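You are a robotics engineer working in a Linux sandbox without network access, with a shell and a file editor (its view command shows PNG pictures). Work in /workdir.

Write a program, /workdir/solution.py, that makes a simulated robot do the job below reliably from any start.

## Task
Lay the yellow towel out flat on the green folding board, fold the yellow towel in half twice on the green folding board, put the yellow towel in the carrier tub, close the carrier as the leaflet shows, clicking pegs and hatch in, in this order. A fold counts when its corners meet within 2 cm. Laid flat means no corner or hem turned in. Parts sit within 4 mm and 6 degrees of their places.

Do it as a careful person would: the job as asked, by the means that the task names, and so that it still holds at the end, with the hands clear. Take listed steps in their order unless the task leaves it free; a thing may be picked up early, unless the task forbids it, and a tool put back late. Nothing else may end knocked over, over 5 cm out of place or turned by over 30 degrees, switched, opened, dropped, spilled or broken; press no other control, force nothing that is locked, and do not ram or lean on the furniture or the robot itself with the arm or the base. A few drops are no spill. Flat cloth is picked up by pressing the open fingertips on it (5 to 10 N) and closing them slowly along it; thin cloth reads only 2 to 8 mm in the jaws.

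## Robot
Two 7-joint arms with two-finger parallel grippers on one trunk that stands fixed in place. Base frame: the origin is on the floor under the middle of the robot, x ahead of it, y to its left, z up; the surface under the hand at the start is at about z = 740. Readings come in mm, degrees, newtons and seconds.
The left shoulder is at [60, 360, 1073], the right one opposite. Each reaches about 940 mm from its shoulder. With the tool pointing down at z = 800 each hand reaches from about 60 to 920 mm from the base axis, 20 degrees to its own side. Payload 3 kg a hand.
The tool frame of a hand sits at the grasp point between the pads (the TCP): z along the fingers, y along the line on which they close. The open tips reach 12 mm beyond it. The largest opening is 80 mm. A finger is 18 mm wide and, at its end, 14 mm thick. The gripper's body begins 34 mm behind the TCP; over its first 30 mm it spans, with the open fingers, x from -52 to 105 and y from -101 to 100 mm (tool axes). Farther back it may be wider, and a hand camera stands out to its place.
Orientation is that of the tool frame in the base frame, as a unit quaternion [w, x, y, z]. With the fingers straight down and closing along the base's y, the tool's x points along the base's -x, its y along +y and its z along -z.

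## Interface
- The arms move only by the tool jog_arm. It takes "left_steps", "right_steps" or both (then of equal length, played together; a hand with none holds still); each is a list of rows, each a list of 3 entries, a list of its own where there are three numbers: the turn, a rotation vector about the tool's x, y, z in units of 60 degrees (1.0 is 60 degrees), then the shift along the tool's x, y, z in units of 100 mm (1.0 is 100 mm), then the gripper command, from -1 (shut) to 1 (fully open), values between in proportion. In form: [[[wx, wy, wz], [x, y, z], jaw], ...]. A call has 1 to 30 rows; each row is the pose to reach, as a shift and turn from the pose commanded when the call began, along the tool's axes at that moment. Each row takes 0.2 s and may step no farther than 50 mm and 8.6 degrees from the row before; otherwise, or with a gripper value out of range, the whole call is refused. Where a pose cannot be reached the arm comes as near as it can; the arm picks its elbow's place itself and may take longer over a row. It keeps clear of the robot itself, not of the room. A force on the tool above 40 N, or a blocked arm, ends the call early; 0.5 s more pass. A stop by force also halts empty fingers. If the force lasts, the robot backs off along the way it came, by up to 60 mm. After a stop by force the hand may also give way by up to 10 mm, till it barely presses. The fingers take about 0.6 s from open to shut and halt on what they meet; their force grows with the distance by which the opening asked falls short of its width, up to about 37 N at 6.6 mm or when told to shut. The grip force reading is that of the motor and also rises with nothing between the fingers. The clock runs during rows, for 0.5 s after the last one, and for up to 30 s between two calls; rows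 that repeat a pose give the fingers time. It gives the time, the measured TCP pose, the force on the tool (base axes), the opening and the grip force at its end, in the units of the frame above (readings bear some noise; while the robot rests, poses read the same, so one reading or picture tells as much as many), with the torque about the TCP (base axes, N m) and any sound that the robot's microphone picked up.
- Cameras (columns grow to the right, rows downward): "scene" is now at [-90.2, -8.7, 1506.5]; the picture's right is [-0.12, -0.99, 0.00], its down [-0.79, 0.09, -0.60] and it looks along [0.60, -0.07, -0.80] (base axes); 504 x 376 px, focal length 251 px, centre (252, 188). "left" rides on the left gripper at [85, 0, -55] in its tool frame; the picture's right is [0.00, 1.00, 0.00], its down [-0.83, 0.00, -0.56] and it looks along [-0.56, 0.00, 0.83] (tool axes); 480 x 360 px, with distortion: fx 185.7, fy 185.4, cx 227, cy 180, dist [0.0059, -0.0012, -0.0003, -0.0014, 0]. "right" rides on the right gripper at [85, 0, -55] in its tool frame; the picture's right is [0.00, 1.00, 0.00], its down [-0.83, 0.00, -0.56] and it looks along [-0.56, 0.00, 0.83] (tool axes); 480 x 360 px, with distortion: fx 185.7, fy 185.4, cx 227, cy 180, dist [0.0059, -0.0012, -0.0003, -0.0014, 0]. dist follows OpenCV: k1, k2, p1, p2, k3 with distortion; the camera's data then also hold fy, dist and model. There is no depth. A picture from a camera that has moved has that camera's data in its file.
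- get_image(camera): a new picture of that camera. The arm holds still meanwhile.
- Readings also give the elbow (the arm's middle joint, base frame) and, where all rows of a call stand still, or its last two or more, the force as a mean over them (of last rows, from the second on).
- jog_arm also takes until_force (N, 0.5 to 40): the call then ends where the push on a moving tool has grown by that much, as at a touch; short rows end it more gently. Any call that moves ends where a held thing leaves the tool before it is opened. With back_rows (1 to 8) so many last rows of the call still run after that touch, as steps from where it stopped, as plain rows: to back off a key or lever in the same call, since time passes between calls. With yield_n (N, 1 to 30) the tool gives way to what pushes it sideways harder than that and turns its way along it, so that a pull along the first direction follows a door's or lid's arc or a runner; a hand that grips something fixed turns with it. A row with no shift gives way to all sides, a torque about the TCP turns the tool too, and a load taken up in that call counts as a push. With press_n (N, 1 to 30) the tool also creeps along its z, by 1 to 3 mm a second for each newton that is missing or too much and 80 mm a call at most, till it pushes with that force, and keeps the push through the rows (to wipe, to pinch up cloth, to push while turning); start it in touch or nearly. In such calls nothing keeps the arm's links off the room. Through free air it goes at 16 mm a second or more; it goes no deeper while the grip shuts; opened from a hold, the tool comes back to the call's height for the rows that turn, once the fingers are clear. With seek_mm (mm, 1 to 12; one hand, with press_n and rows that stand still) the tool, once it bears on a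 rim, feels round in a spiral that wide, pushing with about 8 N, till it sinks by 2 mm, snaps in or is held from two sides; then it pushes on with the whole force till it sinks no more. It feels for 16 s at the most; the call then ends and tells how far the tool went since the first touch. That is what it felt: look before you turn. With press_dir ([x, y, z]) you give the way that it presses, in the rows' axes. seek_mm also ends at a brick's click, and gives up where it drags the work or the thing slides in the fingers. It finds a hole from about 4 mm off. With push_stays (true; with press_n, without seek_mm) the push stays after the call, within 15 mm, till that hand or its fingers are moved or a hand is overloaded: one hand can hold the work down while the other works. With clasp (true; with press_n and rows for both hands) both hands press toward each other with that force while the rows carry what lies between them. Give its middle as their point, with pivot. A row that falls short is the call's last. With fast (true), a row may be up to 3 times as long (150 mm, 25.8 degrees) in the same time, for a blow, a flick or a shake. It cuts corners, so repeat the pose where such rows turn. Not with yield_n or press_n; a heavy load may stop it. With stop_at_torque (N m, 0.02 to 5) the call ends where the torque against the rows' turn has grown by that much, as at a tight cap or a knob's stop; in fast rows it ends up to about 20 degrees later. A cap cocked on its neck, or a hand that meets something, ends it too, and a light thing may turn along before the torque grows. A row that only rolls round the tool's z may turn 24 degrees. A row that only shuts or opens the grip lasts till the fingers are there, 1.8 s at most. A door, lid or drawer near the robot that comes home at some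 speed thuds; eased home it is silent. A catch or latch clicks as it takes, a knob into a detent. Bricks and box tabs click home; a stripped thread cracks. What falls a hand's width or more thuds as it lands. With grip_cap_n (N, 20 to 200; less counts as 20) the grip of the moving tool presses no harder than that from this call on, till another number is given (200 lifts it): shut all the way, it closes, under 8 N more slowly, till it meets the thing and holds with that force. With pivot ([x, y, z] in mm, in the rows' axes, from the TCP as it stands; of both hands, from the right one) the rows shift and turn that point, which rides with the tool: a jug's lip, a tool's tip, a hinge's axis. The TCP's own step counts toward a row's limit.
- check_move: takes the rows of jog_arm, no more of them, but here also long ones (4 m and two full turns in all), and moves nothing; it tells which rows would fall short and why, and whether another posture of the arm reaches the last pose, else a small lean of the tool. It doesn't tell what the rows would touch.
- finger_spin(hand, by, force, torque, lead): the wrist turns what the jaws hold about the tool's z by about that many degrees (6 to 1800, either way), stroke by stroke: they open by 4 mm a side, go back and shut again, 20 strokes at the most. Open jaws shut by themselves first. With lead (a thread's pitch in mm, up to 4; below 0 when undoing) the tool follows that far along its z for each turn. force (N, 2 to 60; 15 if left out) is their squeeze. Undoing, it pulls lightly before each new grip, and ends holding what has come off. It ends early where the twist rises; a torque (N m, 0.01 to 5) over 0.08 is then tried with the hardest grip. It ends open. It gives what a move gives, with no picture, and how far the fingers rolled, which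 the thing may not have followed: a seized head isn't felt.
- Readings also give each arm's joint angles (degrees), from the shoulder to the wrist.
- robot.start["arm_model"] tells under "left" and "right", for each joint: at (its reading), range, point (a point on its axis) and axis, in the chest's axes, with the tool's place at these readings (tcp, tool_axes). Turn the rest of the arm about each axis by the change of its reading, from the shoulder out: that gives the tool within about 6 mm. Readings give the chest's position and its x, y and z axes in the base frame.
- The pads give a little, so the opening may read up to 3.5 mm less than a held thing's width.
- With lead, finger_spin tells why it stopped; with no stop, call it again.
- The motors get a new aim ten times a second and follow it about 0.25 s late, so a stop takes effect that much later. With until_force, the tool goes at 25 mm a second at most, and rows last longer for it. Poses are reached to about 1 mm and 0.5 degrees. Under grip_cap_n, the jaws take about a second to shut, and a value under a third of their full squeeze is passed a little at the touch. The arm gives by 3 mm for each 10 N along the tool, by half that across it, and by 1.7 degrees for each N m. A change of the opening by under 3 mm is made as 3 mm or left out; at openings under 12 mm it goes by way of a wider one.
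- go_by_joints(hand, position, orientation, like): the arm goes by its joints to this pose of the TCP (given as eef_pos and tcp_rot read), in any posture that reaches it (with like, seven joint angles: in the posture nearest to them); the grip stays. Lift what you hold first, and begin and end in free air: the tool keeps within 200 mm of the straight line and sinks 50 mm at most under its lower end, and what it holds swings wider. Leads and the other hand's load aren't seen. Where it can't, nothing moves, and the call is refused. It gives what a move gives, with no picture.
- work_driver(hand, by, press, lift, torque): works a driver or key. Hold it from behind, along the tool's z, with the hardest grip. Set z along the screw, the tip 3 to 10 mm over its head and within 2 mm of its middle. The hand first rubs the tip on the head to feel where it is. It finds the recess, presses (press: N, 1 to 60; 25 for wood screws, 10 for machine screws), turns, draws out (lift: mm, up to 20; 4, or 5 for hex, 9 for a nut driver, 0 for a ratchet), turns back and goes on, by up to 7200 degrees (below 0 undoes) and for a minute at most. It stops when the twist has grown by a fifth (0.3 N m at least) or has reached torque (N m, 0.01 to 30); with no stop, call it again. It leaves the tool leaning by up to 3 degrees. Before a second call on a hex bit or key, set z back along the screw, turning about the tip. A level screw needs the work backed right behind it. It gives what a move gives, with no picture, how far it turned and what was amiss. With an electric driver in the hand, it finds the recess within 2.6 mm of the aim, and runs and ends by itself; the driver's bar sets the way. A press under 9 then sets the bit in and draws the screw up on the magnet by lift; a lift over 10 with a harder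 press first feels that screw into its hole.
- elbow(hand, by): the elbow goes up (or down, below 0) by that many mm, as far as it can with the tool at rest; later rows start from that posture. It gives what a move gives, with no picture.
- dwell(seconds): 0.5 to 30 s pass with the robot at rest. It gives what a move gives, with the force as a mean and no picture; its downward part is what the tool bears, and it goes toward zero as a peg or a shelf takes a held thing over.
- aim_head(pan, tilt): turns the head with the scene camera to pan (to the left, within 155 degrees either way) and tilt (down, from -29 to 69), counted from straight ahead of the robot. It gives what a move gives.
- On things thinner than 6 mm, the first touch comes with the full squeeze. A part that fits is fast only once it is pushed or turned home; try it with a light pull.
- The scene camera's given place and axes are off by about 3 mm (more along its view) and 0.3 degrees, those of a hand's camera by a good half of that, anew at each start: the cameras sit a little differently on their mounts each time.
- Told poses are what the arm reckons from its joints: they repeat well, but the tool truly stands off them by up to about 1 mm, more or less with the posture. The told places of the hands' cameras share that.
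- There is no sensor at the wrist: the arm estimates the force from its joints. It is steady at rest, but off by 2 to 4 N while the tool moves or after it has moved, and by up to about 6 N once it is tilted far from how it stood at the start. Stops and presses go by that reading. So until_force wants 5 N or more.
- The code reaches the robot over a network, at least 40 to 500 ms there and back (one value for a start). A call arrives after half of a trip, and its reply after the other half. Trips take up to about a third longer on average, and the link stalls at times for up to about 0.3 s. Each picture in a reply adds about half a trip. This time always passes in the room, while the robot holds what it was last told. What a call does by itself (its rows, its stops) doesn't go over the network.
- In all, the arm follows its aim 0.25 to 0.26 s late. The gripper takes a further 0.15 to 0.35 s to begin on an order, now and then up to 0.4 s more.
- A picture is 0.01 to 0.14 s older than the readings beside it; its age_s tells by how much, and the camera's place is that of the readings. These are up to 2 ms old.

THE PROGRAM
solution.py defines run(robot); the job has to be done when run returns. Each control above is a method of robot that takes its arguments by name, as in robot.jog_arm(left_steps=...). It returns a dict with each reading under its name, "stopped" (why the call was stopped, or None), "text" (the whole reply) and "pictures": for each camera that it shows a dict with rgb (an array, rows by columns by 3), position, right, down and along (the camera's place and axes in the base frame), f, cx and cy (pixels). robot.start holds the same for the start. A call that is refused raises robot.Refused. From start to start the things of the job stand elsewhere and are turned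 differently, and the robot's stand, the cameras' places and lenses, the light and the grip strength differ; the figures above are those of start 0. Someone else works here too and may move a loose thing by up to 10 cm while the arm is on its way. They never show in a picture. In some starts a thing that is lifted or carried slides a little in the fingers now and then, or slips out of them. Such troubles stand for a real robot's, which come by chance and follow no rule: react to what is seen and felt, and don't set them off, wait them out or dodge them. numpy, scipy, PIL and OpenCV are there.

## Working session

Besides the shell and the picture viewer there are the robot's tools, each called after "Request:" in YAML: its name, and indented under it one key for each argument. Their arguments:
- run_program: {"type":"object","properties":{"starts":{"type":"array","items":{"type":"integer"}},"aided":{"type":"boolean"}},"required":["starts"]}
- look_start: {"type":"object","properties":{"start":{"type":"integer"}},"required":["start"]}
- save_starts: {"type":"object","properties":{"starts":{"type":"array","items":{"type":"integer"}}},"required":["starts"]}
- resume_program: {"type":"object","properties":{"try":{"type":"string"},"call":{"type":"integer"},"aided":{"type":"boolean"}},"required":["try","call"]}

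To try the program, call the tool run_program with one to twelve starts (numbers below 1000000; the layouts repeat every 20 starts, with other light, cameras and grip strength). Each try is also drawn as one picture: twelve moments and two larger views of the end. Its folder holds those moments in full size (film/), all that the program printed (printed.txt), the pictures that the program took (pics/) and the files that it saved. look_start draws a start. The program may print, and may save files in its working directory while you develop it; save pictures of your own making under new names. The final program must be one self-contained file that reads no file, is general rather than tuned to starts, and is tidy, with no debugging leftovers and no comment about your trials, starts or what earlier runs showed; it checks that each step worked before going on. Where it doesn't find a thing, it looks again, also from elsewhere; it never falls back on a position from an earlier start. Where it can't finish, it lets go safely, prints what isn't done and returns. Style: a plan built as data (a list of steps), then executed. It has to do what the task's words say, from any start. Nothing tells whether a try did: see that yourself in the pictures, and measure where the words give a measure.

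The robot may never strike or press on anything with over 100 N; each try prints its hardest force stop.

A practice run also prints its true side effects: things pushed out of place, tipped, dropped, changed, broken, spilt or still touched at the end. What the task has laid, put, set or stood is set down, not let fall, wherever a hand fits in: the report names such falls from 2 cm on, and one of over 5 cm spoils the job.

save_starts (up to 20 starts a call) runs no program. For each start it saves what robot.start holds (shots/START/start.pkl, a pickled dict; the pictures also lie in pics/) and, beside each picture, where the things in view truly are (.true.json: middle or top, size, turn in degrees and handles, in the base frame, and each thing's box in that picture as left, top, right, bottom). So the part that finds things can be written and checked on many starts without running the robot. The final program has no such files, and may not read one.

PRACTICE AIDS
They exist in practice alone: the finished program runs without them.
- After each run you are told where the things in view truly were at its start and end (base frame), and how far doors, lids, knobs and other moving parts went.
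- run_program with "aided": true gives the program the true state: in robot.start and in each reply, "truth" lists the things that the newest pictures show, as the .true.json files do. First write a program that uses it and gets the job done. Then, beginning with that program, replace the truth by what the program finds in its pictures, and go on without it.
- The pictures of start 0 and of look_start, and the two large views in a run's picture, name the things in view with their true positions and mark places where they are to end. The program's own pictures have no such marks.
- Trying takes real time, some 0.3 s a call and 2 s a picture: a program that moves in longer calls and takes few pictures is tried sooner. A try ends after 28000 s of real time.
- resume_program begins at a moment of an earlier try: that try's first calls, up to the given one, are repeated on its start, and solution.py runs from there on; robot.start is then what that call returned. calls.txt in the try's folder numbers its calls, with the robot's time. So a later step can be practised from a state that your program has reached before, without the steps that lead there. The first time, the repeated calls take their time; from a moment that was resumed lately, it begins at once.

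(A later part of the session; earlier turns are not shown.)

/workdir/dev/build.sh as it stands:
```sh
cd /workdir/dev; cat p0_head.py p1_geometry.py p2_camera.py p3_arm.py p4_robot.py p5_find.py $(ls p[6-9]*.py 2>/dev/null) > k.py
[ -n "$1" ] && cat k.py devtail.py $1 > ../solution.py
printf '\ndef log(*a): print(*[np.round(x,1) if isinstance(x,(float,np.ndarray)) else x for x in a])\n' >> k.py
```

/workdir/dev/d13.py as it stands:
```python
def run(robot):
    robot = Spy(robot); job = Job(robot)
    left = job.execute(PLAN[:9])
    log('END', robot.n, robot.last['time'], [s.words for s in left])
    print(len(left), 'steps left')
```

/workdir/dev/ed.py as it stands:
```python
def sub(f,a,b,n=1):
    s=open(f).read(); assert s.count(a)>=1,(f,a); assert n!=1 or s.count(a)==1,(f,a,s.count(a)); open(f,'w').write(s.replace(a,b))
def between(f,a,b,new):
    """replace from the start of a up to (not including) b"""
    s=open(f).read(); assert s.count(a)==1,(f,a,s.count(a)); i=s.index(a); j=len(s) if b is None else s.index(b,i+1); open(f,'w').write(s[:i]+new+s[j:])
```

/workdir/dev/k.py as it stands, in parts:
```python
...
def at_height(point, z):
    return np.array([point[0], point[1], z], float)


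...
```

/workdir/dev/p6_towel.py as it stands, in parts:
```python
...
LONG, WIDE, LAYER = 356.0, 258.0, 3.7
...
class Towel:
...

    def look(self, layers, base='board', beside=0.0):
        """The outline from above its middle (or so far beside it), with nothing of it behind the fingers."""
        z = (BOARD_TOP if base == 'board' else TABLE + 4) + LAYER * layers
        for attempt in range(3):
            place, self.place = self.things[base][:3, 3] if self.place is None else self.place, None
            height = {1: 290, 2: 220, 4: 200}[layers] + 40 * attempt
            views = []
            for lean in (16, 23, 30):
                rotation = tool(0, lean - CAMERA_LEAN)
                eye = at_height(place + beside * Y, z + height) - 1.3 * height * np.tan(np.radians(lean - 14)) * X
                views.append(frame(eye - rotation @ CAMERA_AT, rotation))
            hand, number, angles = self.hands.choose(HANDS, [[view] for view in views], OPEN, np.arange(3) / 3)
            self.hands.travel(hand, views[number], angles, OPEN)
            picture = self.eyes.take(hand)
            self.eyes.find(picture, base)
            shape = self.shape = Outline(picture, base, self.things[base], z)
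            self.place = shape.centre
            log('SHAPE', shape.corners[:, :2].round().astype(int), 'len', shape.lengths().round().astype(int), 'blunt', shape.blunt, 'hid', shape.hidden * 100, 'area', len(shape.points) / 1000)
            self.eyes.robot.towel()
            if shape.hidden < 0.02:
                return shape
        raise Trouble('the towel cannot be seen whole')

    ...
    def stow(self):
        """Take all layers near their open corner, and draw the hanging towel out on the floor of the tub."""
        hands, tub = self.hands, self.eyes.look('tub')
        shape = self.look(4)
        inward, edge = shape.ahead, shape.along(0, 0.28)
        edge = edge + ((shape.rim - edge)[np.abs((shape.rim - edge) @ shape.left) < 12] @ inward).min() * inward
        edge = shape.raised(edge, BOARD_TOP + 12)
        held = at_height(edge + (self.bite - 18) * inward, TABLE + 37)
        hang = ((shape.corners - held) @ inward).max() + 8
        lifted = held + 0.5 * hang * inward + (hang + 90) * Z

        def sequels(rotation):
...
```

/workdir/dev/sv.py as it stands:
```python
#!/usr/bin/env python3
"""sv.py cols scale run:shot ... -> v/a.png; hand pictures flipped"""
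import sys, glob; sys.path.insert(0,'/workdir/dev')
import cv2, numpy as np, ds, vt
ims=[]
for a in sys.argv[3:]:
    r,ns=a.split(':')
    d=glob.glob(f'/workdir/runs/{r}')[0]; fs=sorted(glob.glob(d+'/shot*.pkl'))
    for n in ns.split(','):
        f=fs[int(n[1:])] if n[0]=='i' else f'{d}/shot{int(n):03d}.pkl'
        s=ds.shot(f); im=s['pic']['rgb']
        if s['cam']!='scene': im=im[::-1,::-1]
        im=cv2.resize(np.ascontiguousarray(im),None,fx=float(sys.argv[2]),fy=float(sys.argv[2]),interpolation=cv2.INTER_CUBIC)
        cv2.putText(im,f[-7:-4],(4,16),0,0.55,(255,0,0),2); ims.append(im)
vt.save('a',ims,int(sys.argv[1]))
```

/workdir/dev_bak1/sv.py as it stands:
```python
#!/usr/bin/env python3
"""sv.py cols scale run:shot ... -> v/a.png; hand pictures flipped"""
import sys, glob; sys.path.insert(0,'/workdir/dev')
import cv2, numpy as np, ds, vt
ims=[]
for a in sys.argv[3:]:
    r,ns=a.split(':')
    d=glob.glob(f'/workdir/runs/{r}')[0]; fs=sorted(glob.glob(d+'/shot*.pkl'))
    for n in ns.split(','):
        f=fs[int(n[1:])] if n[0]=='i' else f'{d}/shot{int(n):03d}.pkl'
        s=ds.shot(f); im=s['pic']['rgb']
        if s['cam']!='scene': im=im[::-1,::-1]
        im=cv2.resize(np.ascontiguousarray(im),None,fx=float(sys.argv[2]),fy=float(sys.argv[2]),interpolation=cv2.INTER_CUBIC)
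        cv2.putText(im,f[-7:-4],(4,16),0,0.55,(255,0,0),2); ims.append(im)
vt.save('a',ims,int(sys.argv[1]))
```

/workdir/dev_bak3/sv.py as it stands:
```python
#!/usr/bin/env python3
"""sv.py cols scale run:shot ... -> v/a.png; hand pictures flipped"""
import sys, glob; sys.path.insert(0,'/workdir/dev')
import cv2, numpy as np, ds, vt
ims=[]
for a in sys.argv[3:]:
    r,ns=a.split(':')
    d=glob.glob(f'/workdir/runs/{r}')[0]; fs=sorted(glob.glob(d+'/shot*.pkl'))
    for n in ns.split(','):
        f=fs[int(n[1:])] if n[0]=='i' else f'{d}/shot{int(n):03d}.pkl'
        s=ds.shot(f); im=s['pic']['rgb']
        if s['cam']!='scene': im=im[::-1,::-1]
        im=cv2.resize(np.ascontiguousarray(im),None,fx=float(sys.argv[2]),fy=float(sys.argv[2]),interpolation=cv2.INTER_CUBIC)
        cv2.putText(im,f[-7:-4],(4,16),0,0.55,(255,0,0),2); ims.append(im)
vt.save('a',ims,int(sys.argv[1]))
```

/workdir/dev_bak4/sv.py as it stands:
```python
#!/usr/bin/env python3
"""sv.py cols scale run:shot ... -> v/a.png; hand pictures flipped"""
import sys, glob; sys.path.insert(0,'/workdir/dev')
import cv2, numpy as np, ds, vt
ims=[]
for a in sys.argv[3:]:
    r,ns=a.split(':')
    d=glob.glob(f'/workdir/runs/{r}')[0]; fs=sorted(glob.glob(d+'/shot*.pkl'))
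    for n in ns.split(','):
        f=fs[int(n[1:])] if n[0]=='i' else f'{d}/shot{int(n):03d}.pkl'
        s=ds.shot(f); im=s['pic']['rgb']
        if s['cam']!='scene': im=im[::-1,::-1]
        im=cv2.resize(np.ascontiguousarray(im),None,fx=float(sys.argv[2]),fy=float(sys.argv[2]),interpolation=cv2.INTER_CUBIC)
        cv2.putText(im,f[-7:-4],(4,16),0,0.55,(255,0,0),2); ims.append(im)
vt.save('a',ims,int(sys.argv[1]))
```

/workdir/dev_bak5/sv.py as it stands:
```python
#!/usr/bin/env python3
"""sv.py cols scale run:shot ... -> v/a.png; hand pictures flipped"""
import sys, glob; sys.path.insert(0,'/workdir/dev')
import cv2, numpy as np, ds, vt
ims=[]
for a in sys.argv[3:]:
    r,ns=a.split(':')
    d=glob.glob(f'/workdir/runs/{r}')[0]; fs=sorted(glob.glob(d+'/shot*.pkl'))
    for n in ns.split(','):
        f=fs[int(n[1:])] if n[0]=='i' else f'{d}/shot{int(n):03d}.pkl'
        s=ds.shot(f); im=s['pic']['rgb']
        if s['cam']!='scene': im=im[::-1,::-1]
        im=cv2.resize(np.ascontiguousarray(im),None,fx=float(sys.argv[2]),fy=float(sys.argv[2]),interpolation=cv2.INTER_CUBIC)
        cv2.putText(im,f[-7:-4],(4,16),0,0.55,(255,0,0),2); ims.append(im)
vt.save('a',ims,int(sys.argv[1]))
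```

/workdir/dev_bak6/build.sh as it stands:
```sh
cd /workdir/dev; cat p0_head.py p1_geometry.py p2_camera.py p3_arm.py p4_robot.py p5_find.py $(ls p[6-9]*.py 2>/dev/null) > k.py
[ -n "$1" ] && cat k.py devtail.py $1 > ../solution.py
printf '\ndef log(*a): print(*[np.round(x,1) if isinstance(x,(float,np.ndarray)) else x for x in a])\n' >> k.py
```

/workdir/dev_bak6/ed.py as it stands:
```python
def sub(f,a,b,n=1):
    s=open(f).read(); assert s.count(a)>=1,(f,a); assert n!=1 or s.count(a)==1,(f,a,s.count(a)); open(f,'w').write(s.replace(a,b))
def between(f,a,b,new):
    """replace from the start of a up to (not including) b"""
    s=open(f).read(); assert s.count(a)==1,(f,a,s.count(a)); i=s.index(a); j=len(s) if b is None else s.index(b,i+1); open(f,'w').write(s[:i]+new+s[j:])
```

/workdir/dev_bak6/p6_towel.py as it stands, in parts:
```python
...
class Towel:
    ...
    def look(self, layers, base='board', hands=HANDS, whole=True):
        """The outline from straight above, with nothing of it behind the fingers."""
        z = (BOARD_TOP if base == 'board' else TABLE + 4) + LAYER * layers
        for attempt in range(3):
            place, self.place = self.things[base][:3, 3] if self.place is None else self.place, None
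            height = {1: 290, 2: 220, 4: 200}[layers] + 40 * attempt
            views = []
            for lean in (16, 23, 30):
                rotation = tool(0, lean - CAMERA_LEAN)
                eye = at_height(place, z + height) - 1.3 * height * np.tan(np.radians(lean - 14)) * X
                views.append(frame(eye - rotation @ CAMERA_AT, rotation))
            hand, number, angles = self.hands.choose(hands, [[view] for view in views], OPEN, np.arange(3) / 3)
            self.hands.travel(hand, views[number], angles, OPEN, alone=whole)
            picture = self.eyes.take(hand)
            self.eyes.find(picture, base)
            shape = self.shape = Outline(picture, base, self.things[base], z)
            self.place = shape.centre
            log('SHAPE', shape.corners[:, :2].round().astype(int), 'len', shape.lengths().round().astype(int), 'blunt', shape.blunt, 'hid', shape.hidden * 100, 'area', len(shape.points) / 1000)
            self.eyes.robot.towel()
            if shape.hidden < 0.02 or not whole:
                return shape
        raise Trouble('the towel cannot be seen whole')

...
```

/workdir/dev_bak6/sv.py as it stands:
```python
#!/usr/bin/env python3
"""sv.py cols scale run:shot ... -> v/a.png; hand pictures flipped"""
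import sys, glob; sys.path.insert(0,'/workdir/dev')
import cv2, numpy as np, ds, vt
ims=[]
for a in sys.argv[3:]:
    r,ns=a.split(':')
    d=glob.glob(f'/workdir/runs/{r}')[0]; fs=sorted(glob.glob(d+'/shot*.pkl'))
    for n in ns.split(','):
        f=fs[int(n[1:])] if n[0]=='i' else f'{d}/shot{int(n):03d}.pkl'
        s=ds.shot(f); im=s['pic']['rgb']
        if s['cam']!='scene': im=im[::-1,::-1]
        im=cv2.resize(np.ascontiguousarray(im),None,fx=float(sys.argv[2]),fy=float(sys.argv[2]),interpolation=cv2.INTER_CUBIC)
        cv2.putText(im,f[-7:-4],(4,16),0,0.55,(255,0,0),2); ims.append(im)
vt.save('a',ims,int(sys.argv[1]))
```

Request:
resume_program:
  try: "052_start97"
  call: 137
  aided: true

```text
start 97: the program ran to its end; ended at 373 s after 29 calls; force stops 0; side effects: none; picture: runs/059_start97/film.png
truly, at the start (base frame, mm): yellow towel middle [432.0, -8.0, 764.0], its own corners [[563.0, -146.0, 759.0], [558.0, 159.0, 759.0], [392.0, 25.0, 764.0], [305.0, -138.0, 759.0]], 77% lying open; green folding board top [419.0, 1.0, 756.0], turned 91.0 degrees; carrier tub top [448.0, 328.0, 744.0], turned -90.0 degrees; carrier cover middle [430.0, -334.0, 795.0], turned -91.0 degrees; drinking bottle middle [728.0, -260.0, 757.0], turned 53.0 degrees; cover peg middle [619.0, -55.0, 750.0], turned 20.0 degrees; cover peg middle [628.0, 2.0, 750.0], turned -57.0 degrees; feeding hatch middle [635.0, -250.0, 776.0], turned 90.0 degrees; bottle block middle [635.0, -217.0, 757.0], turned -90.0 degrees; peg block middle [635.0, 213.0, 751.0], turned -90.0 degrees; carrier tub middle [448.0, 328.0, 771.0], turned -90.0 degrees; leaflet middle [818.0, 33.0, 873.0], turned -88.0 degrees
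truly, at the end (base frame, mm): yellow towel middle [474.0, 112.0, 769.0], its own corners [[424.0, 191.0, 777.0], [421.0, 202.0, 759.0], [425.0, 210.0, 768.0], [425.0, 200.0, 772.0]], 27% lying open; green folding board top [419.0, 1.0, 756.0], turned 91.0 degrees; carrier tub top [448.0, 328.0, 744.0], turned -90.0 degrees; carrier cover middle [397.0, -379.0, 795.0], turned -91.0 degrees; drinking bottle middle [728.0, -260.0, 757.0], turned 53.0 degrees; cover peg middle [619.0, -55.0, 750.0], turned 20.0 degrees; cover peg middle [628.0, 2.0, 750.0], turned -57.0 degrees; feeding hatch middle [635.0, -250.0, 776.0], turned 90.0 degrees; peg block middle [635.0, 213.0, 751.0], turned -90.0 degrees; carrier tub middle [448.0, 328.0, 771.0], turned -90.0 degrees; green folding board middle [419.0, 1.0, 748.0], turned -89.0 degrees; leaflet middle [818.0, 33.0, 873.0], turned -88.0 degrees; bottle block middle [635.0, -217.0, 757.0], turned -90.0 degrees
truly, parts that move: door lever turns from 0 (shut) to 40 (open) degrees: -0 at the start, -0 to -0 on the way, -0 at the end
```

```bash
cd /workdir; grep -h "TRUE\|RESULT\|TROUBLE" runs/05[89]*/log.txt
```

```text
   TRUE2 B [[421,201],[410,-156]] T-B [[4,8],[0,12]]
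   TRUE4 BL [421,202,759] TL [3,8,8] TR [5,2,13] BR [2,-6,18] GAP 14.0
RESULT {'slack': 14} [2.5,28.6,-21.]
   TRUE2 B [[421,201],[410,-156]] T-B [[4,8],[0,12]]
   TRUE4 BL [421,202,759] TL [4,8,9] TR [4,-2,13] BR [3,-11,18] GAP 19.0
RESULT {'slack': 14, 'arc': 85} [3.1,33.3,-21.]
```

```bash
cd /workdir/dev; ls ../runs | tail -3; sed -n '/def fold_twice/,/def stow/p' p6_towel.py; grep -n "^V = " p6_towel.py; grep -h "^STOW" ../runs/04[59]*/log.txt | sed 's/.*\] //' | awk '{print $2}' | sort -n | tr '\n' ' '
```

```text
057_start106
058_start97
059_start97
    def fold_twice(self):
        """Take both layers at the right end, and lay that end on the left one."""
        if self.shape.folds() == 2:
            return
        hands, (left, right), edge = self.hands, self.ends, self.right_edge()
        inward = unit(at_height(left.corner - right.corner, 0))
        ahead = np.cross(inward, Z)
        self.aim = left.corner - left.ahead / 2 * ahead - 2 * inward
        goal = at_height(self.aim + (V['grasp'] - V['near']) * ahead - V['back'] * inward, BOARD_TOP + 36)
        log('AIM', left.corner[:2], left.ahead, self.aim[:2])
        hand, rotation, _ = self.take_edge([RIGHT], edge, inward, 2, 60, 13, lambda rotation: [[frame(goal, rotation)]])
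        start = hands.pose(hand)[:3, 3] + 18 * Z + V['slack'] * inward
        hands.move(hand, frame(start, rotation), step=5)
        self.check_hold([hand], 5)
        self.sweep({hand: (arc(start, goal, V['arc'], 24), rotation)})
        self.let_go([hand], (20, 35, 45, 45, 45))
        self.place = self.aim + WIDE / 4 * ahead - LONG / 4 * inward

    def match_corners(self):
        """See that both corners of the upper half lie on those under them, and slide them there if they do not."""
        for attempt in range(6):
            shape = self.look(4, beside=LONG / 4 - 10)
            if shape.folds() != 2:
                raise Trouble('the towel has not been folded twice')
            upper, lower = shape.crease_ends()
            top = shape.end(0, YELLOW_HEM, BOARD_TOP + 22)
            short, miss = at_height(lower - upper, 0), at_height(self.aim - top.corner, 0)
            moved_whole = np.linalg.norm(miss) > 35 and np.linalg.norm(short) < 15
            log('TOP', *top, 'miss', miss, 'crease', upper, short)
            if np.linalg.norm(short) > 12 + attempt:
                shift = short - np.clip(short @ shape.ahead, -3, 6) * shape.ahead
                self.drag({HANDS: (upper - 23 * shape.ahead - 34 * shape.left, shift, shape.left)}, 8, 5)
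            elif np.linalg.norm(miss) > 7 + attempt and not moved_whole:
                start = top.corner + 40 * shape.ahead - 36 * shape.left
                self.drag({HANDS: (start, miss + 2 * unit(miss), shape.ahead)}, 16, 4)
            else:
                return
        raise Trouble('the corners of the second fold do not meet')

    def stow(self):
11:V = dict(grasp=56, near=4, back=61, slack=0, arc=108)
10.4 11.6 11.6 11.8 11.8 11.9 11.9 11.9 12.0 12.2 12.4 12.4 12.5 12.5 12.5 12.6 12.8 12.9 13.0 13.1 13.3 13.8 14.0 
```

```bash
cd /workdir; for s in 100 105 106 122; do echo $s; sed -n '/== put the towel/,/== see that/p' runs/052_start$s/log.txt | grep -E "TRUE4|STOW|picture [lr]|press_n" | cut -c1-95 | tail -n +2; done
```

```text
100
#197 picture left
   TRUE4 BL [430,168,759] TL [-7,2,6] TR [-2,0,12] BR [-4,1,19] GAP 7.3
#202 t420 jog l [439.,122.1,776.5] F [-3,1,7] op 61.9 g 0 J [40,22,-13,148,-40,0,-24]  {'press_
#203 t425 jog l [456.8,121.5,778.3] F [-3,0,5] op 11.5 g 24 J [68,31,-40,148,-41,-14,-16]  {'pr
STOW 95.9 [474.3,260.2,869.9] [474.2,351.2,777.] left 11.5
#204 picture left
   TRUE4 BL [436,147,766] TL [-3,8,5] TR [3,13,13] BR [27,12,48] GAP 30.3
#210 picture left
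   TRUE4 BL [504,357,747] TL [5,21,33] TR [4,12,38] BR [4,-32,58] GAP 53.0
#214 picture left
   TRUE4 BL [504,356,747] TL [3,41,0] TR [9,27,6] BR [9,26,15] GAP 41.1
105
#165 picture left
   TRUE4 BL [527,290,759] TL [0,11,6] TR [8,18,14] BR [11,16,21] GAP 19.7
#170 t378 jog l [546.3,261.4,777.2] F [0,2,6] op 61.9 g 0 J [16,26,-4,143,3,0,94]  {'press_n': 
#171 t382 jog l [562.8,260.8,779.6] F [-1,1,5] op 11.0 g 36 J [17,28,-4,143,4,-11,94]  {'press_
STOW 100.5 [630.1,362.2,874.5] [630.7,453.2,777.] left 11.0
#172 picture left
   TRUE4 BL [554,281,767] TL [-1,14,1] TR [-6,19,18] BR [19,16,44] GAP 25.2
#178 picture left
   TRUE4 BL [649,466,773] TL [13,1,1] TR [16,-1,18] BR [19,-30,33] GAP 35.5
#182 picture left
   TRUE4 BL [640,476,747] TL [16,7,10] TR [33,-6,9] BR [40,-15,15] GAP 42.7
106
#156 picture left
   TRUE4 BL [485,95,759] TL [-3,12,6] TR [2,13,12] BR [0,12,18] GAP 13.2
#161 t357 jog l [496.9,60.9,776.7] F [-2,1,7] op 61.9 g 1 J [39,28,-6,135,-19,8,-42]  {'press_n
#162 t362 jog l [514.,59.4,779.4] F [-1,1,8] op 12.2 g 29 J [56,32,-23,136,-24,-4,-33]  {'press
STOW 96.6 [578.1,161.7,870.6] [578.3,252.7,777.] left 12.2
#163 picture left
   TRUE4 BL [511,91,764] TL [-10,6,16] TR [-7,8,28] BR [10,6,49] GAP 20.0
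#169 picture left
   TRUE4 BL [611,266,764] TL [6,-1,15] TR [1,-8,32] BR [4,-28,42] GAP 28.3
#173 picture left
   TRUE4 BL [607,293,747] TL [10,4,6] TR [14,-7,12] BR [16,-19,18] GAP 24.8
122
#184 picture left
   TRUE4 BL [526,288,759] TL [-2,5,6] TR [-4,10,12] BR [-2,6,19] GAP 10.8
#189 t433 jog l [533.5,246.9,777.2] F [-6,1,6] op 62.0 g 0 J [15,25,-4,144,-19,0,-61]  {'press_
#190 t438 jog l [553.1,246.1,779.8] F [-1,0,8] op 11.3 g 42 J [29,29,-18,144,-18,-12,-58]  {'pr
STOW 99.9 [627.9,358.8,873.9] [627.7,449.8,777.] left 11.3
#191 picture left
   TRUE4 BL [538,278,768] TL [0,8,9] TR [-4,12,15] BR [22,7,47] GAP 26.5
#197 picture left
   TRUE4 BL [661,469,768] TL [8,-7,12] TR [13,-5,19] BR [1,-41,39] GAP 41.0
#201 picture left
   TRUE4 BL [662,489,747] TL [7,0,5] TR [13,3,10] BR [10,-8,17] GAP 13.3
```

```bash
cd /workdir; python3 dev/sv.py 4 0.8 052_start100:204,210,214,219 052_start105:172,178,182,187 052_start122:191,197,201,206
```

```text
(no output)
```

View /workdir/v/a.png

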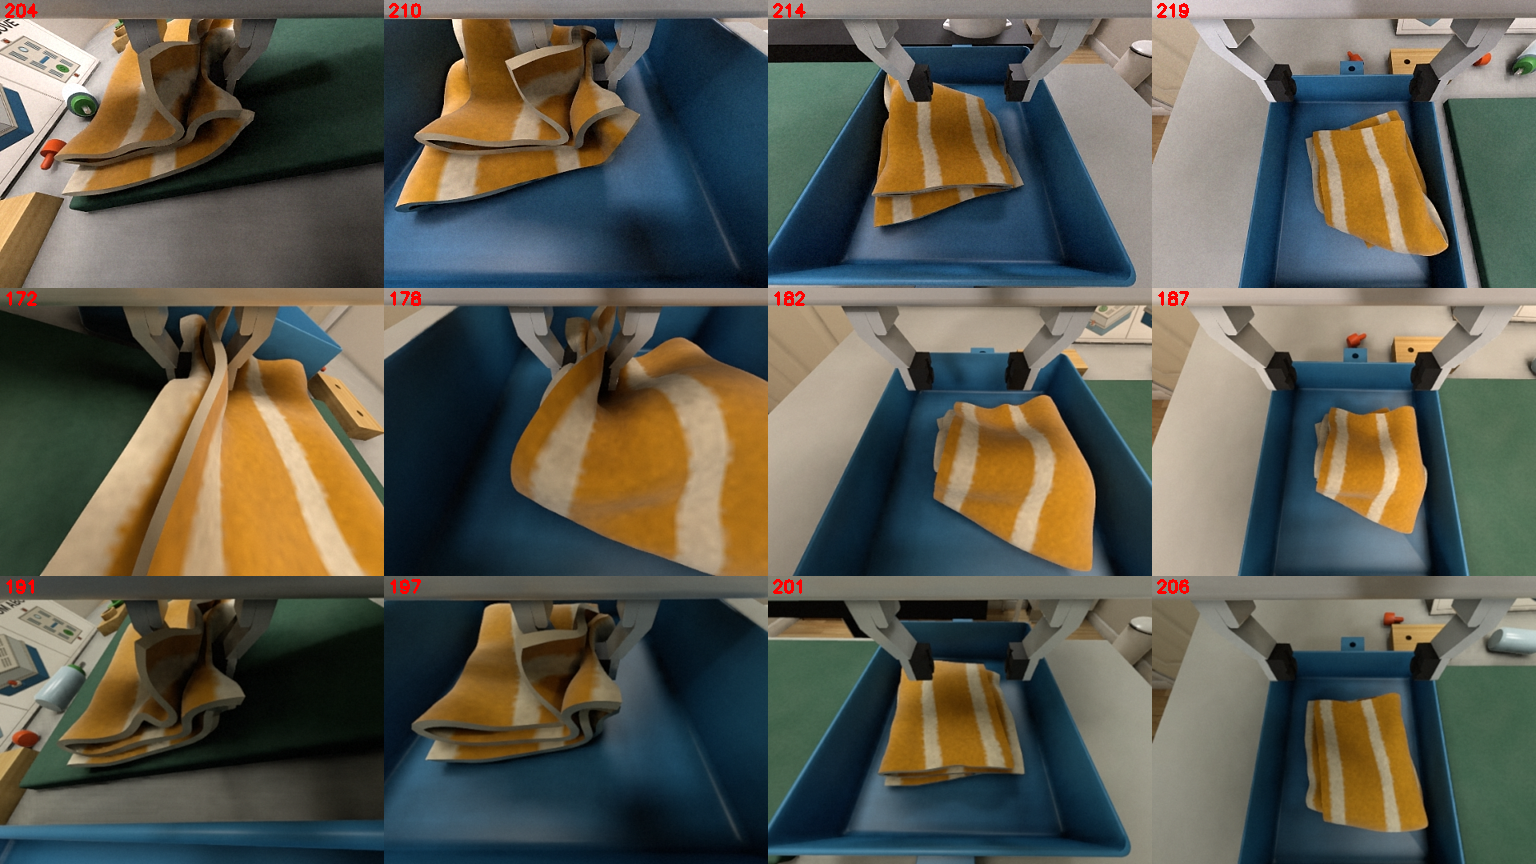

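```bash
cd /workdir/dev; python3 - <<'E'
from ed import *
f='p6_towel.py'
sub(f,'''    def look(self, layers, base='board', beside=0.0):
        """The outline from above its middle (or so far beside it), with nothing of it behind the fingers."""''','''    def look(self, layers, base='board'):
        """The outline from straight above, with nothing of it behind the fingers."""''')
sub(f,"at_height(place + beside * Y, z + height)","at_height(place, z + height)")
sub(f,"shape = self.look(4, beside=LONG / 4 - 10)","shape = self.look(4)")
sub(f,'''            if np.linalg.norm(short) > 12 + attempt:
                shift = short - np.clip(short @ shape.ahead, -3, 6) * shape.ahead
''','''            if np.linalg.norm(short) > 18 and miss @ shape.left > -3 and attempt < 3:
                shift = short - np.clip(short @ shape.ahead, -3, 6) * shape.ahead - 9 * shape.left
''')
sub(f,"V = dict(grasp=56, near=4, back=61, slack=0, arc=108)","V = dict(grasp=54, near=5, back=55, slack=14, arc=108)")
E
sh build.sh d13.py
```

```text
(no output)
```

Request:
run_program:
  starts: [109,111,100,115,122,97,94,101,103,105,106,107]
  aided: true

```text
start 109: the program ran to its end; ended at 361 s after 171 calls; force stops 0; side effects: none; picture: runs/060_start109/film.png
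truly, at the start (base frame, mm): yellow towel middle [433.0, -56.0, 764.0], its own corners [[570.0, -188.0, 759.0], [553.0, 116.0, 759.0], [393.0, -24.0, 764.0], [312.0, -191.0, 759.0]], 77% lying open; green folding board top [434.0, -47.0, 756.0], turned 89.0 degrees; carrier tub top [448.0, 278.0, 744.0], turned -90.0 degrees; carrier cover middle [445.0, -463.0, 795.0], turned -88.0 degrees; drinking bottle middle [634.0, -127.0, 757.0], turned 137.0 degrees; cover peg middle [639.0, -18.0, 750.0], turned 143.0 degrees; cover peg middle [668.0, 57.0, 750.0], turned -6.0 degrees; feeding hatch middle [638.0, -294.0, 776.0], turned 92.0 degrees; peg block middle [635.0, 163.0, 751.0], turned -90.0 degrees; carrier tub middle [448.0, 278.0, 771.0], turned -90.0 degrees; bottle block middle [636.0, -261.0, 757.0], turned -88.0 degrees; green folding board middle [434.0, -47.0, 748.0], turned -91.0 degrees; leaflet middle [819.0, -80.0, 873.0], turned -90.0 degrees
truly, at the end (base frame, mm): yellow towel middle [441.0, 269.0, 760.0], its own corners [[515.0, 337.0, 764.0], [507.0, 341.0, 747.0], [518.0, 339.0, 751.0], [521.0, 345.0, 756.0]], 24% lying open; green folding board top [434.0, -47.0, 756.0], turned 89.0 degrees; carrier tub top [448.0, 278.0, 744.0], turned -90.0 degrees; carrier cover middle [445.0, -463.0, 795.0], turned -88.0 degrees; drinking bottle middle [634.0, -127.0, 757.0], turned 137.0 degrees; cover peg middle [639.0, -18.0, 750.0], turned 143.0 degrees; feeding hatch middle [638.0, -294.0, 776.0], turned 92.0 degrees; carrier tub middle [448.0, 278.0, 771.0], turned -90.0 degrees; peg block middle [635.0, 163.0, 751.0], turned -90.0 degrees; green folding board middle [434.0, -47.0, 748.0], turned -91.0 degrees
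truly, parts that move: door lever turns from 0 (shut) to 40 (open) degrees: -0 at the start, -0 to -0 on the way, -0 at the end
0 steps left

start 111: the program ran to its end; ended at 490 s after 221 calls; force stops 0; side effects: none; picture: runs/060_start111/film.png
truly, at the start (base frame, mm): yellow towel middle [488.0, -14.0, 764.0], its own corners [[620.0, -151.0, 759.0], [613.0, 154.0, 759.0], [448.0, 19.0, 764.0], [362.0, -145.0, 759.0]], 78% lying open; green folding board top [488.0, -2.0, 756.0], turned 90.0 degrees; carrier tub top [498.0, 328.0, 744.0], turned -90.0 degrees; carrier cover middle [498.0, -337.0, 795.0], turned -90.0 degrees; drinking bottle middle [781.0, -301.0, 757.0], turned 166.0 degrees; cover peg middle [702.0, 113.0, 750.0], turned 134.0 degrees; cover peg middle [690.0, 29.0, 750.0], turned -80.0 degrees; feeding hatch middle [685.0, -250.0, 776.0], turned 90.0 degrees; carrier tub middle [498.0, 328.0, 771.0], turned -90.0 degrees; bottle block middle [685.0, -217.0, 757.0], turned -90.0 degrees; peg block middle [685.0, 213.0, 751.0], turned -90.0 degrees; green folding board middle [488.0, -2.0, 748.0], turned -90.0 degrees; leaflet middle [847.0, 24.0, 873.0], turned -90.0 degrees
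truly, at the end (base frame, mm): yellow towel middle [499.0, 316.0, 760.0], its own corners [[572.0, 387.0, 763.0], [558.0, 388.0, 747.0], [577.0, 388.0, 752.0], [565.0, 393.0, 757.0]], 24% lying open; green folding board top [488.0, -2.0, 756.0], turned 90.0 degrees; carrier tub top [498.0, 328.0, 744.0], turned -90.0 degrees; carrier cover middle [522.0, -408.0, 795.0], turned -90.0 degrees; drinking bottle middle [781.0, -301.0, 757.0], turned 166.0 degrees; cover peg middle [690.0, 29.0, 750.0], turned -80.0 degrees; feeding hatch middle [685.0, -250.0, 776.0], turned 90.0 degrees; carrier tub middle [498.0, 328.0, 771.0], turned -90.0 degrees; peg block middle [685.0, 213.0, 751.0], turned -90.0 degrees; green folding board middle [488.0, -2.0, 748.0], turned -90.0 degrees; leaflet middle [847.0, 24.0, 873.0], turned -90.0 degrees
0 steps left

start 100: the program ran to its end; ended at 396 s after 168 calls; force stops 0; side effects: none; picture: runs/060_start100/film.png
truly, at the start (base frame, mm): yellow towel middle [444.0, 5.0, 764.0], its own corners [[580.0, -128.0, 759.0], [565.0, 176.0, 759.0], [404.0, 37.0, 764.0], [322.0, -129.0, 759.0]], 77% lying open; green folding board top [422.0, -27.0, 756.0], turned 90.0 degrees; carrier tub top [448.0, 328.0, 744.0], turned -90.0 degrees; carrier cover middle [465.0, -421.0, 795.0], turned 179.0 degrees; drinking bottle middle [643.0, 28.0, 757.0], turned 43.0 degrees; cover peg middle [653.0, 325.0, 750.0], turned 34.0 degrees; cover peg middle [649.0, 112.0, 750.0], turned 96.0 degrees; feeding hatch middle [657.0, -285.0, 776.0], turned 102.0 degrees; bottle block middle [650.0, -253.0, 757.0], turned -78.0 degrees; carrier tub middle [448.0, 328.0, 771.0], turned -90.0 degrees; peg block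 middle [635.0, 213.0, 751.0], turned -90.0 degrees; leaflet middle [813.0, 35.0, 873.0], turned -90.0 degrees; green folding board middle [422.0, -27.0, 748.0], turned -90.0 degrees
truly, at the end (base frame, mm): yellow towel middle [451.0, 311.0, 763.0], its own corners [[507.0, 391.0, 768.0], [510.0, 388.0, 747.0], [522.0, 387.0, 752.0], [518.0, 390.0, 757.0]], 22% lying open; green folding board top [422.0, -27.0, 756.0], turned 90.0 degrees; carrier tub top [448.0, 328.0, 744.0], turned -90.0 degrees; carrier cover middle [465.0, -421.0, 795.0], turned 179.0 degrees; drinking bottle middle [643.0, 28.0, 757.0], turned 43.0 degrees; cover peg middle [653.0, 325.0, 750.0], turned 34.0 degrees; cover peg middle [649.0, 112.0, 750.0], turned 96.0 degrees; feeding hatch middle [657.0, -285.0, 776.0], turned 102.0 degrees; carrier tub middle [448.0, 328.0, 771.0], turned -90.0 degrees; peg block middle [635.0, 213.0, 751.0], turned -90.0 degrees; green folding board middle [422.0, -27.0, 748.0], turned -90.0 degrees; leaflet middle [813.0, 35.0, 873.0], turned -90.0 degrees
truly, parts that move: door lever turns from 0 (shut) to 40 (open) degrees: -0 at the start, -0 to -0 on the way, -0 at the end
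0 steps left

start 115: the program ran to its end; ended at 377 s after 173 calls; force stops 0; side effects: none; picture: runs/060_start115/film.png
truly, at the start (base frame, mm): yellow towel middle [435.0, -76.0, 764.0], its own corners [[565.0, -215.0, 759.0], [562.0, 90.0, 759.0], [396.0, -42.0, 764.0], [307.0, -206.0, 759.0]], 76% lying open; green folding board top [438.0, -102.0, 756.0], turned 90.0 degrees; carrier tub top [448.0, 228.0, 744.0], turned -90.0 degrees; carrier cover middle [430.0, -466.0, 795.0], turned -90.0 degrees; drinking bottle middle [630.0, -101.0, 757.0], turned 175.0 degrees; cover peg middle [641.0, 229.0, 750.0], turned -73.0 degrees; cover peg middle [636.0, -13.0, 750.0], turned -28.0 degrees; feeding hatch middle [635.0, -350.0, 776.0], turned 90.0 degrees; carrier tub middle [448.0, 228.0, 771.0], turned -90.0 degrees; peg block middle [635.0, 113.0, 751.0], turned -90.0 degrees; bottle block middle [635.0, -317.0, 757.0], turned -90.0 degrees; green folding board middle [438.0, -102.0, 748.0], turned -90.0 degrees; leaflet middle [799.0, -202.0, 873.0], turned -85.0 degrees
truly, at the end (base frame, mm): yellow towel middle [447.0, 221.0, 761.0], its own corners [[522.0, 288.0, 763.0], [510.0, 291.0, 747.0], [521.0, 291.0, 751.0], [520.0, 292.0, 757.0]], 24% lying open; green folding board top [438.0, -102.0, 756.0], turned 90.0 degrees; carrier tub top [448.0, 228.0, 744.0], turned -90.0 degrees; carrier cover middle [422.0, -538.0, 795.0], turned -92.0 degrees; drinking bottle middle [630.0, -101.0, 757.0], turned 175.0 degrees; cover peg middle [641.0, 229.0, 750.0], turned -73.0 degrees; cover peg middle [636.0, -13.0, 750.0], turned -28.0 degrees; feeding hatch middle [635.0, -350.0, 776.0], turned 90.0 degrees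; carrier tub middle [448.0, 228.0, 771.0], turned -90.0 degrees; peg block middle [635.0, 113.0, 751.0], turned -90.0 degrees; green folding board middle [438.0, -102.0, 748.0], turned -90.0 degrees
0 steps left

start 122: the program ran to its end; ended at 478 s after 205 calls; force stops 0; side effects: none; picture: runs/060_start122/film.png
truly, at the start (base frame, mm): yellow towel middle [579.0, 70.0, 764.0], its own corners [[714.0, -65.0, 759.0], [702.0, 240.0, 759.0], [539.0, 103.0, 764.0], [456.0, -63.0, 759.0]], 78% lying open; green folding board top [588.0, 98.0, 756.0], turned 90.0 degrees; carrier tub top [598.0, 428.0, 744.0], turned -90.0 degrees; carrier cover middle [598.0, -237.0, 795.0], turned -90.0 degrees; drinking bottle middle [780.0, 149.0, 757.0], turned 172.0 degrees; cover peg middle [837.0, 356.0, 750.0], turned -93.0 degrees; cover peg middle [814.0, 235.0, 750.0], turned -111.0 degrees; feeding hatch middle [791.0, -150.0, 776.0], turned 93.0 degrees; carrier tub middle [598.0, 428.0, 771.0], turned -90.0 degrees; green folding board middle [588.0, 98.0, 748.0], turned -90.0 degrees; peg block middle [785.0, 313.0, 751.0], turned -90.0 degrees
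truly, at the end (base frame, mm): yellow towel middle [597.0, 419.0, 759.0], its own corners [[667.0, 481.0, 765.0], [660.0, 494.0, 747.0], [668.0, 495.0, 752.0], [670.0, 493.0, 758.0]], 25% lying open; green folding board top [588.0, 98.0, 756.0], turned 90.0 degrees; carrier tub top [598.0, 428.0, 744.0], turned -90.0 degrees; carrier cover middle [569.0, -308.0, 795.0], turned -90.0 degrees; drinking bottle middle [780.0, 149.0, 757.0], turned 172.0 degrees; cover peg middle [837.0, 356.0, 750.0], turned -93.0 degrees; feeding hatch middle [791.0, -150.0, 776.0], turned 93.0 degrees; carrier tub middle [598.0, 428.0, 771.0], turned -90.0 degrees; peg block middle [785.0, 313.0, 751.0], turned -90.0 degrees; green folding board middle [588.0, 98.0, 748.0], turned -90.0 degrees
0 steps left

start 97: the program ran to its end; ended at 431 s after 198 calls; force stops 0; side effects: none; picture: runs/060_start97/film.png
truly, at the start (base frame, mm): yellow towel middle [432.0, -8.0, 764.0], its own corners [[563.0, -146.0, 759.0], [558.0, 159.0, 759.0], [392.0, 25.0, 764.0], [305.0, -138.0, 759.0]], 77% lying open; green folding board top [419.0, 1.0, 756.0], turned 91.0 degrees; carrier tub top [448.0, 328.0, 744.0], turned -90.0 degrees; carrier cover middle [430.0, -334.0, 795.0], turned -91.0 degrees; drinking bottle middle [728.0, -260.0, 757.0], turned 53.0 degrees; cover peg middle [619.0, -55.0, 750.0], turned 20.0 degrees; cover peg middle [628.0, 2.0, 750.0], turned -57.0 degrees; feeding hatch middle [635.0, -250.0, 776.0], turned 90.0 degrees; bottle block middle [635.0, -217.0, 757.0], turned -90.0 degrees; peg block middle [635.0, 213.0, 751.0], turned -90.0 degrees; carrier tub middle [448.0, 328.0, 771.0], turned -90.0 degrees; leaflet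 middle [818.0, 33.0, 873.0], turned -88.0 degrees
truly, at the end (base frame, mm): yellow towel middle [446.0, 320.0, 760.0], its own corners [[517.0, 393.0, 762.0], [512.0, 392.0, 747.0], [522.0, 390.0, 750.0], [526.0, 396.0, 755.0]], 25% lying open; green folding board top [419.0, 1.0, 756.0], turned 91.0 degrees; carrier tub top [448.0, 328.0, 744.0], turned -90.0 degrees; carrier cover middle [397.0, -380.0, 795.0], turned -92.0 degrees; drinking bottle middle [728.0, -260.0, 757.0], turned 53.0 degrees; cover peg middle [628.0, 2.0, 750.0], turned -57.0 degrees; feeding hatch middle [635.0, -250.0, 776.0], turned 90.0 degrees; carrier tub middle [448.0, 328.0, 771.0], turned -90.0 degrees; peg block middle [635.0, 213.0, 751.0], turned -90.0 degrees; green folding board middle [419.0, 1.0, 748.0], turned -89.0 degrees; leaflet middle [818.0, 33.0, 873.0], turned -88.0 degrees
truly, parts that move: door lever turns from 0 (shut) to 40 (open) degrees: -0 at the start, -0 to -0 on the way, -0 at the end
0 steps left

start 94: the program ran to its end; ended at 397 s after 178 calls; force stops 0; side effects: none; picture: runs/060_start94/film.png
truly, at the start (base frame, mm): yellow towel middle [542.0, 79.0, 764.0], its own corners [[674.0, -58.0, 759.0], [667.0, 247.0, 759.0], [502.0, 112.0, 764.0], [416.0, -52.0, 759.0]], 77% lying open; green folding board top [538.0, 98.0, 756.0], turned 90.0 degrees; carrier tub top [548.0, 428.0, 744.0], turned -90.0 degrees; carrier cover middle [537.0, -267.0, 795.0], turned -94.0 degrees; drinking bottle middle [741.0, 155.0, 757.0], turned -9.0 degrees; cover peg middle [783.0, 55.0, 750.0], turned 1.0 degrees; cover peg middle [735.0, -28.0, 750.0], turned -106.0 degrees; feeding hatch middle [756.0, -188.0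, 776.0], turned 86.0 degrees; carrier tub middle [548.0, 428.0, 771.0], turned -90.0 degrees; green folding board middle [538.0, 98.0, 748.0], turned -90.0 degrees; peg block middle [735.0, 313.0, 751.0], turned -90.0 degrees; bottle block middle [759.0, -155.0, 757.0], turned -94.0 degrees; leaflet middle [921.0, 78.0, 873.0], turned -89.0 degrees
truly, at the end (base frame, mm): yellow towel middle [548.0, 419.0, 758.0], its own corners [[617.0, 493.0, 763.0], [610.0, 491.0, 747.0], [621.0, 495.0, 751.0], [626.0, 497.0, 756.0]], 26% lying open; green folding board top [538.0, 98.0, 756.0], turned 90.0 degrees; carrier tub top [548.0, 428.0, 744.0], turned -90.0 degrees; carrier cover middle [537.0, -267.0, 795.0], turned -94.0 degrees; drinking bottle middle [741.0, 155.0, 757.0], turned -9.0 degrees; cover peg middle [783.0, 55.0, 750.0], turned 1.0 degrees; feeding hatch middle [756.0, -188.0, 776.0], turned 86.0 degrees; carrier tub middle [548.0, 428.0, 771.0], turned -90.0 degrees; peg block middle [735.0, 313.0, 751.0], turned -90.0 degrees; green folding board middle [538.0, 98.0, 748.0], turned -90.0 degrees
0 steps left

start 101: the program ran to its end; ended at 438 s after 202 calls; force stops 0; side effects: none; picture: runs/060_start101/film.png
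truly, at the start (base frame, mm): yellow towel middle [541.0, -67.0, 764.0], its own corners [[672.0, -204.0, 759.0], [666.0, 101.0, 759.0], [501.0, -34.0, 764.0], [415.0, -198.0, 759.0]], 77% lying open; green folding board top [533.0, -49.0, 756.0], turned 90.0 degrees; carrier tub top [548.0, 278.0, 744.0], turned -90.0 degrees; carrier cover middle [489.0, -441.0, 795.0], turned -1.0 degrees; drinking bottle middle [801.0, -411.0, 757.0], turned 103.0 degrees; cover peg middle [838.0, 141.0, 750.0], turned 162.0 degrees; cover peg middle [725.0, -133.0, 750.0], turned 121.0 degrees; feeding hatch middle [745.0, -279.0, 776.0], turned 97.0 degrees; carrier tub middle [548.0, 278.0, 771.0], turned -90.0 degrees; peg block middle [735.0, 163.0, 751.0], turned -90.0 degrees; bottle block middle [741.0, -246.0, 757.0], turned -83.0 degrees; green folding board middle [533.0, -49.0, 748.0], turned -90.0 degrees
truly, at the end (base frame, mm): yellow towel middle [544.0, 264.0, 759.0], its own corners [[610.0, 336.0, 768.0], [608.0, 341.0, 747.0], [623.0, 340.0, 753.0], [612.0, 342.0, 758.0]], 26% lying open; green folding board top [533.0, -49.0, 756.0], turned 90.0 degrees; carrier tub top [548.0, 278.0, 744.0], turned -90.0 degrees; carrier cover middle [489.0, -441.0, 795.0], turned -1.0 degrees; drinking bottle middle [801.0, -411.0, 757.0], turned 103.0 degrees; cover peg middle [838.0, 141.0, 750.0], turned 162.0 degrees; feeding hatch middle [745.0, -279.0, 776.0], turned 97.0 degrees; carrier tub middle [548.0, 278.0, 771.0], turned -90.0 degrees; peg block middle [735.0, 163.0, 751.0], turned -90.0 degrees; green folding board middle [533.0, -49.0, 748.0], turned -90.0 degrees
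0 steps left

start 103: the program ran to its end; ended at 355 s after 174 calls; force stops 0; side effects: none; picture: runs/060_start103/film.png
truly, at the start (base frame, mm): yellow towel middle [494.0, -95.0, 764.0], its own corners [[630.0, -228.0, 758.0], [615.0, 76.0, 759.0], [454.0, -63.0, 764.0], [372.0, -229.0, 759.0]], 77% lying open; green folding board top [470.0, -97.0, 756.0], turned 89.0 degrees; carrier tub top [498.0, 228.0, 744.0], turned -90.0 degrees; carrier cover middle [474.0, -508.0, 795.0], turned -167.0 degrees; drinking bottle middle [687.0, -255.0, 790.0], turned -97.0 degrees; cover peg middle [694.0, 270.0, 750.0], turned 5.0 degrees; cover peg middle [772.0, 200.0, 750.0], turned 0.0 degrees; feeding hatch middle [679.0, -326.0, 776.0], turned 83.0 degrees; peg block middle [685.0, 113.0, 751.0], turned -90.0 degrees; carrier tub middle [498.0, 228.0, 771.0], turned -90.0 degrees; green folding board middle [470.0, -97.0, 748.0], turned -91.0 degrees; bottle block middle [682.0, -293.0, 757.0], turned -97.0 degrees; leaflet middle [847.0, -103.0, 873.0], turned -87.0 degrees
truly, at the end (base frame, mm): yellow towel middle [501.0, 207.0, 762.0], its own corners [[566.0, 282.0, 765.0], [558.0, 282.0, 747.0], [573.0, 277.0, 753.0], [573.0, 281.0, 759.0]], 23% lying open; green folding board top [470.0, -97.0, 756.0], turned 89.0 degrees; carrier tub top [498.0, 228.0, 744.0], turned -90.0 degrees; carrier cover middle [474.0, -508.0, 795.0], turned -167.0 degrees; drinking bottle middle [687.0, -255.0, 790.0], turned -97.0 degrees; cover peg middle [694.0, 270.0, 750.0], turned 5.0 degrees; cover peg middle [772.0, 200.0, 750.0], turned 0.0 degrees; feeding hatch middle [679.0, -326.0, 776.0], turned 83.0 degrees; carrier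 tub middle [498.0, 228.0, 771.0], turned -90.0 degrees; peg block middle [685.0, 113.0, 751.0], turned -90.0 degrees; green folding board middle [470.0, -97.0, 748.0], turned -91.0 degrees; leaflet middle [847.0, -103.0, 873.0], turned -87.0 degrees
truly, parts that move: door lever turns from 0 (shut) to 40 (open) degrees: -0 at the start, -0 to -0 on the way, -0 at the end
0 steps left

start 105: the program ran to its end; ended at 434 s after 190 calls; force stops 0; side effects: none; picture: runs/060_start105/film.png
truly, at the start (base frame, mm): yellow towel middle [594.0, 105.0, 764.0], its own corners [[730.0, -28.0, 759.0], [715.0, 276.0, 759.0], [554.0, 137.0, 764.0], [472.0, -29.0, 759.0]], 77% lying open; green folding board top [588.0, 98.0, 756.0], turned 90.0 degrees; carrier tub top [598.0, 428.0, 744.0], turned -90.0 degrees; carrier cover middle [614.0, -295.0, 795.0], turned 4.0 degrees; drinking bottle middle [777.0, 82.0, 757.0], turned -166.0 degrees; cover peg middle [819.0, 424.0, 750.0], turned -57.0 degrees; cover peg middle [803.0, -2.0, 750.0], turned -20.0 degrees; feeding hatch middle [790.0, -156.0, 776.0], turned 92.0 degrees; carrier tub middle [598.0, 428.0, 771.0], turned -90.0 degrees; peg block middle [785.0, 313.0, 751.0], turned -90.0 degrees; green folding board middle [588.0, 98.0, 748.0], turned -90.0 degrees; bottle block middle [789.0, -123.0, 757.0], turned -88.0 degrees
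truly, at the end (base frame, mm): yellow towel middle [600.0, 409.0, 762.0], its own corners [[663.0, 476.0, 768.0], [650.0, 493.0, 747.0], [655.0, 499.0, 751.0], [670.0, 490.0, 759.0]], 24% lying open; green folding board top [588.0, 98.0, 756.0], turned 90.0 degrees; carrier tub top [598.0, 428.0, 744.0], turned -90.0 degrees; carrier cover middle [614.0, -295.0, 795.0], turned 4.0 degrees; drinking bottle middle [777.0, 82.0, 757.0], turned -166.0 degrees; cover peg middle [819.0, 424.0, 750.0], turned -57.0 degrees; feeding hatch middle [790.0, -156.0, 776.0], turned 92.0 degrees; carrier tub middle [598.0, 428.0, 771.0], turned -90.0 degrees; peg block middle [785.0, 313.0, 751.0], turned -90.0 degrees; green folding board middle [588.0, 98.0, 748.0], turned -90.0 degrees
0 steps left

start 106: the program ran to its end; ended at 368 s after 174 calls; force stops 0; side effects: none; picture: runs/060_start106/film.png
truly, at the start (base frame, mm): yellow towel middle [537.0, -95.0, 764.0], its own corners [[665.0, -235.0, 759.0], [666.0, 70.0, 759.0], [498.0, -61.0, 764.0], [408.0, -223.0, 759.0]], 76% lying open; green folding board top [538.0, -102.0, 756.0], turned 90.0 degrees; carrier tub top [548.0, 228.0, 744.0], turned -90.0 degrees; carrier cover middle [553.0, -538.0, 795.0], turned -176.0 degrees; drinking bottle middle [743.0, 16.0, 757.0], turned 135.0 degrees; cover peg middle [774.0, 192.0, 750.0], turned 43.0 degrees; cover peg middle [741.0, -111.0, 750.0], turned -50.0 degrees; feeding hatch middle [751.0, -357.0, 776.0], turned 93.0 degrees; carrier tub middle [548.0, 228.0, 771.0], turned -90.0 degrees; peg block middle [735.0, 113.0, 751.0], turned -90.0 degrees; green folding board middle [538.0, -102.0, 748.0], turned -90.0 degrees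; bottle block middle [750.0, -324.0, 757.0], turned -87.0 degrees
truly, at the end (base frame, mm): yellow towel middle [550.0, 206.0, 764.0], its own corners [[617.0, 268.0, 764.0], [597.0, 281.0, 747.0], [613.0, 281.0, 751.0], [615.0, 276.0, 757.0]], 21% lying open; green folding board top [538.0, -102.0, 756.0], turned 90.0 degrees; carrier tub top [548.0, 228.0, 744.0], turned -90.0 degrees; carrier cover middle [553.0, -538.0, 795.0], turned -176.0 degrees; drinking bottle middle [743.0, 16.0, 757.0], turned 135.0 degrees; cover peg middle [774.0, 192.0, 750.0], turned 43.0 degrees; cover peg middle [741.0, -111.0, 750.0], turned -50.0 degrees; feeding hatch middle [751.0, -357.0, 776.0], turned 93.0 degrees; carrier tub middle [548.0, 228.0, 771.0], turned -90.0 degrees; peg block middle [735.0, 113.0, 751.0], turned -90.0 degrees; green folding board middle [538.0, -102.0, 748.0], turned -90.0 degrees; leaflet middle [921.0, -74.0, 873.0], turned -87.0 degrees
truly, parts that move: door lever turns from 0 (shut) to 40 (open) degrees: -0 at the start, -0 to -0 on the way, -0 at the end
0 steps left

start 107: the program ran to its end; ended at 433 s after 193 calls; force stops 0; side effects: none; picture: runs/060_start107/film.png
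truly, at the start (base frame, mm): yellow towel middle [544.0, 105.0, 764.0], its own corners [[680.0, -28.0, 759.0], [665.0, 276.0, 759.0], [504.0, 137.0, 764.0], [422.0, -29.0, 759.0]], 77% lying open; green folding board top [526.0, 98.0, 756.0], turned 89.0 degrees; carrier tub top [548.0, 428.0, 744.0], turned -90.0 degrees; carrier cover middle [616.0, -346.0, 795.0], turned -83.0 degrees; drinking bottle middle [783.0, 76.0, 757.0], turned -34.0 degrees; cover peg middle [781.0, 199.0, 750.0], turned -135.0 degrees; cover peg middle [772.0, 419.0, 750.0], turned 138.0 degrees; feeding hatch middle [764.0, -99.0, 776.0], turned 103.0 degrees; carrier tub middle [548.0, 428.0, 771.0], turned -90.0 degrees; bottle block middle [757.0, -67.0, 757.0], turned -77.0 degrees; green folding board middle [526.0, 98.0, 748.0], turned -91.0 degrees; peg block middle [735.0, 313.0, 751.0], turned -90.0 degrees
truly, at the end (base frame, mm): yellow towel middle [547.0, 415.0, 758.0], its own corners [[612.0, 490.0, 765.0], [608.0, 493.0, 747.0], [618.0, 494.0, 752.0], [622.0, 496.0, 758.0]], 26% lying open; green folding board top [526.0, 98.0, 756.0], turned 89.0 degrees; carrier tub top [548.0, 428.0, 744.0], turned -90.0 degrees; carrier cover middle [616.0, -346.0, 795.0], turned -83.0 degrees; drinking bottle middle [783.0, 76.0, 757.0], turned -34.0 degrees; cover peg middle [772.0, 419.0, 750.0], turned 138.0 degrees; feeding hatch middle [764.0, -99.0, 776.0], turned 103.0 degrees; carrier tub middle [548.0, 428.0, 771.0], turned -90.0 degrees; peg block middle [735.0, 313.0, 751.0], turned -90.0 degrees; green folding board middle [526.0, 98.0, 748.0], turned -91.0 degrees; leaflet middle [920.0, 112.0, 873.0], turned -91.0 degrees
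0 steps left
```

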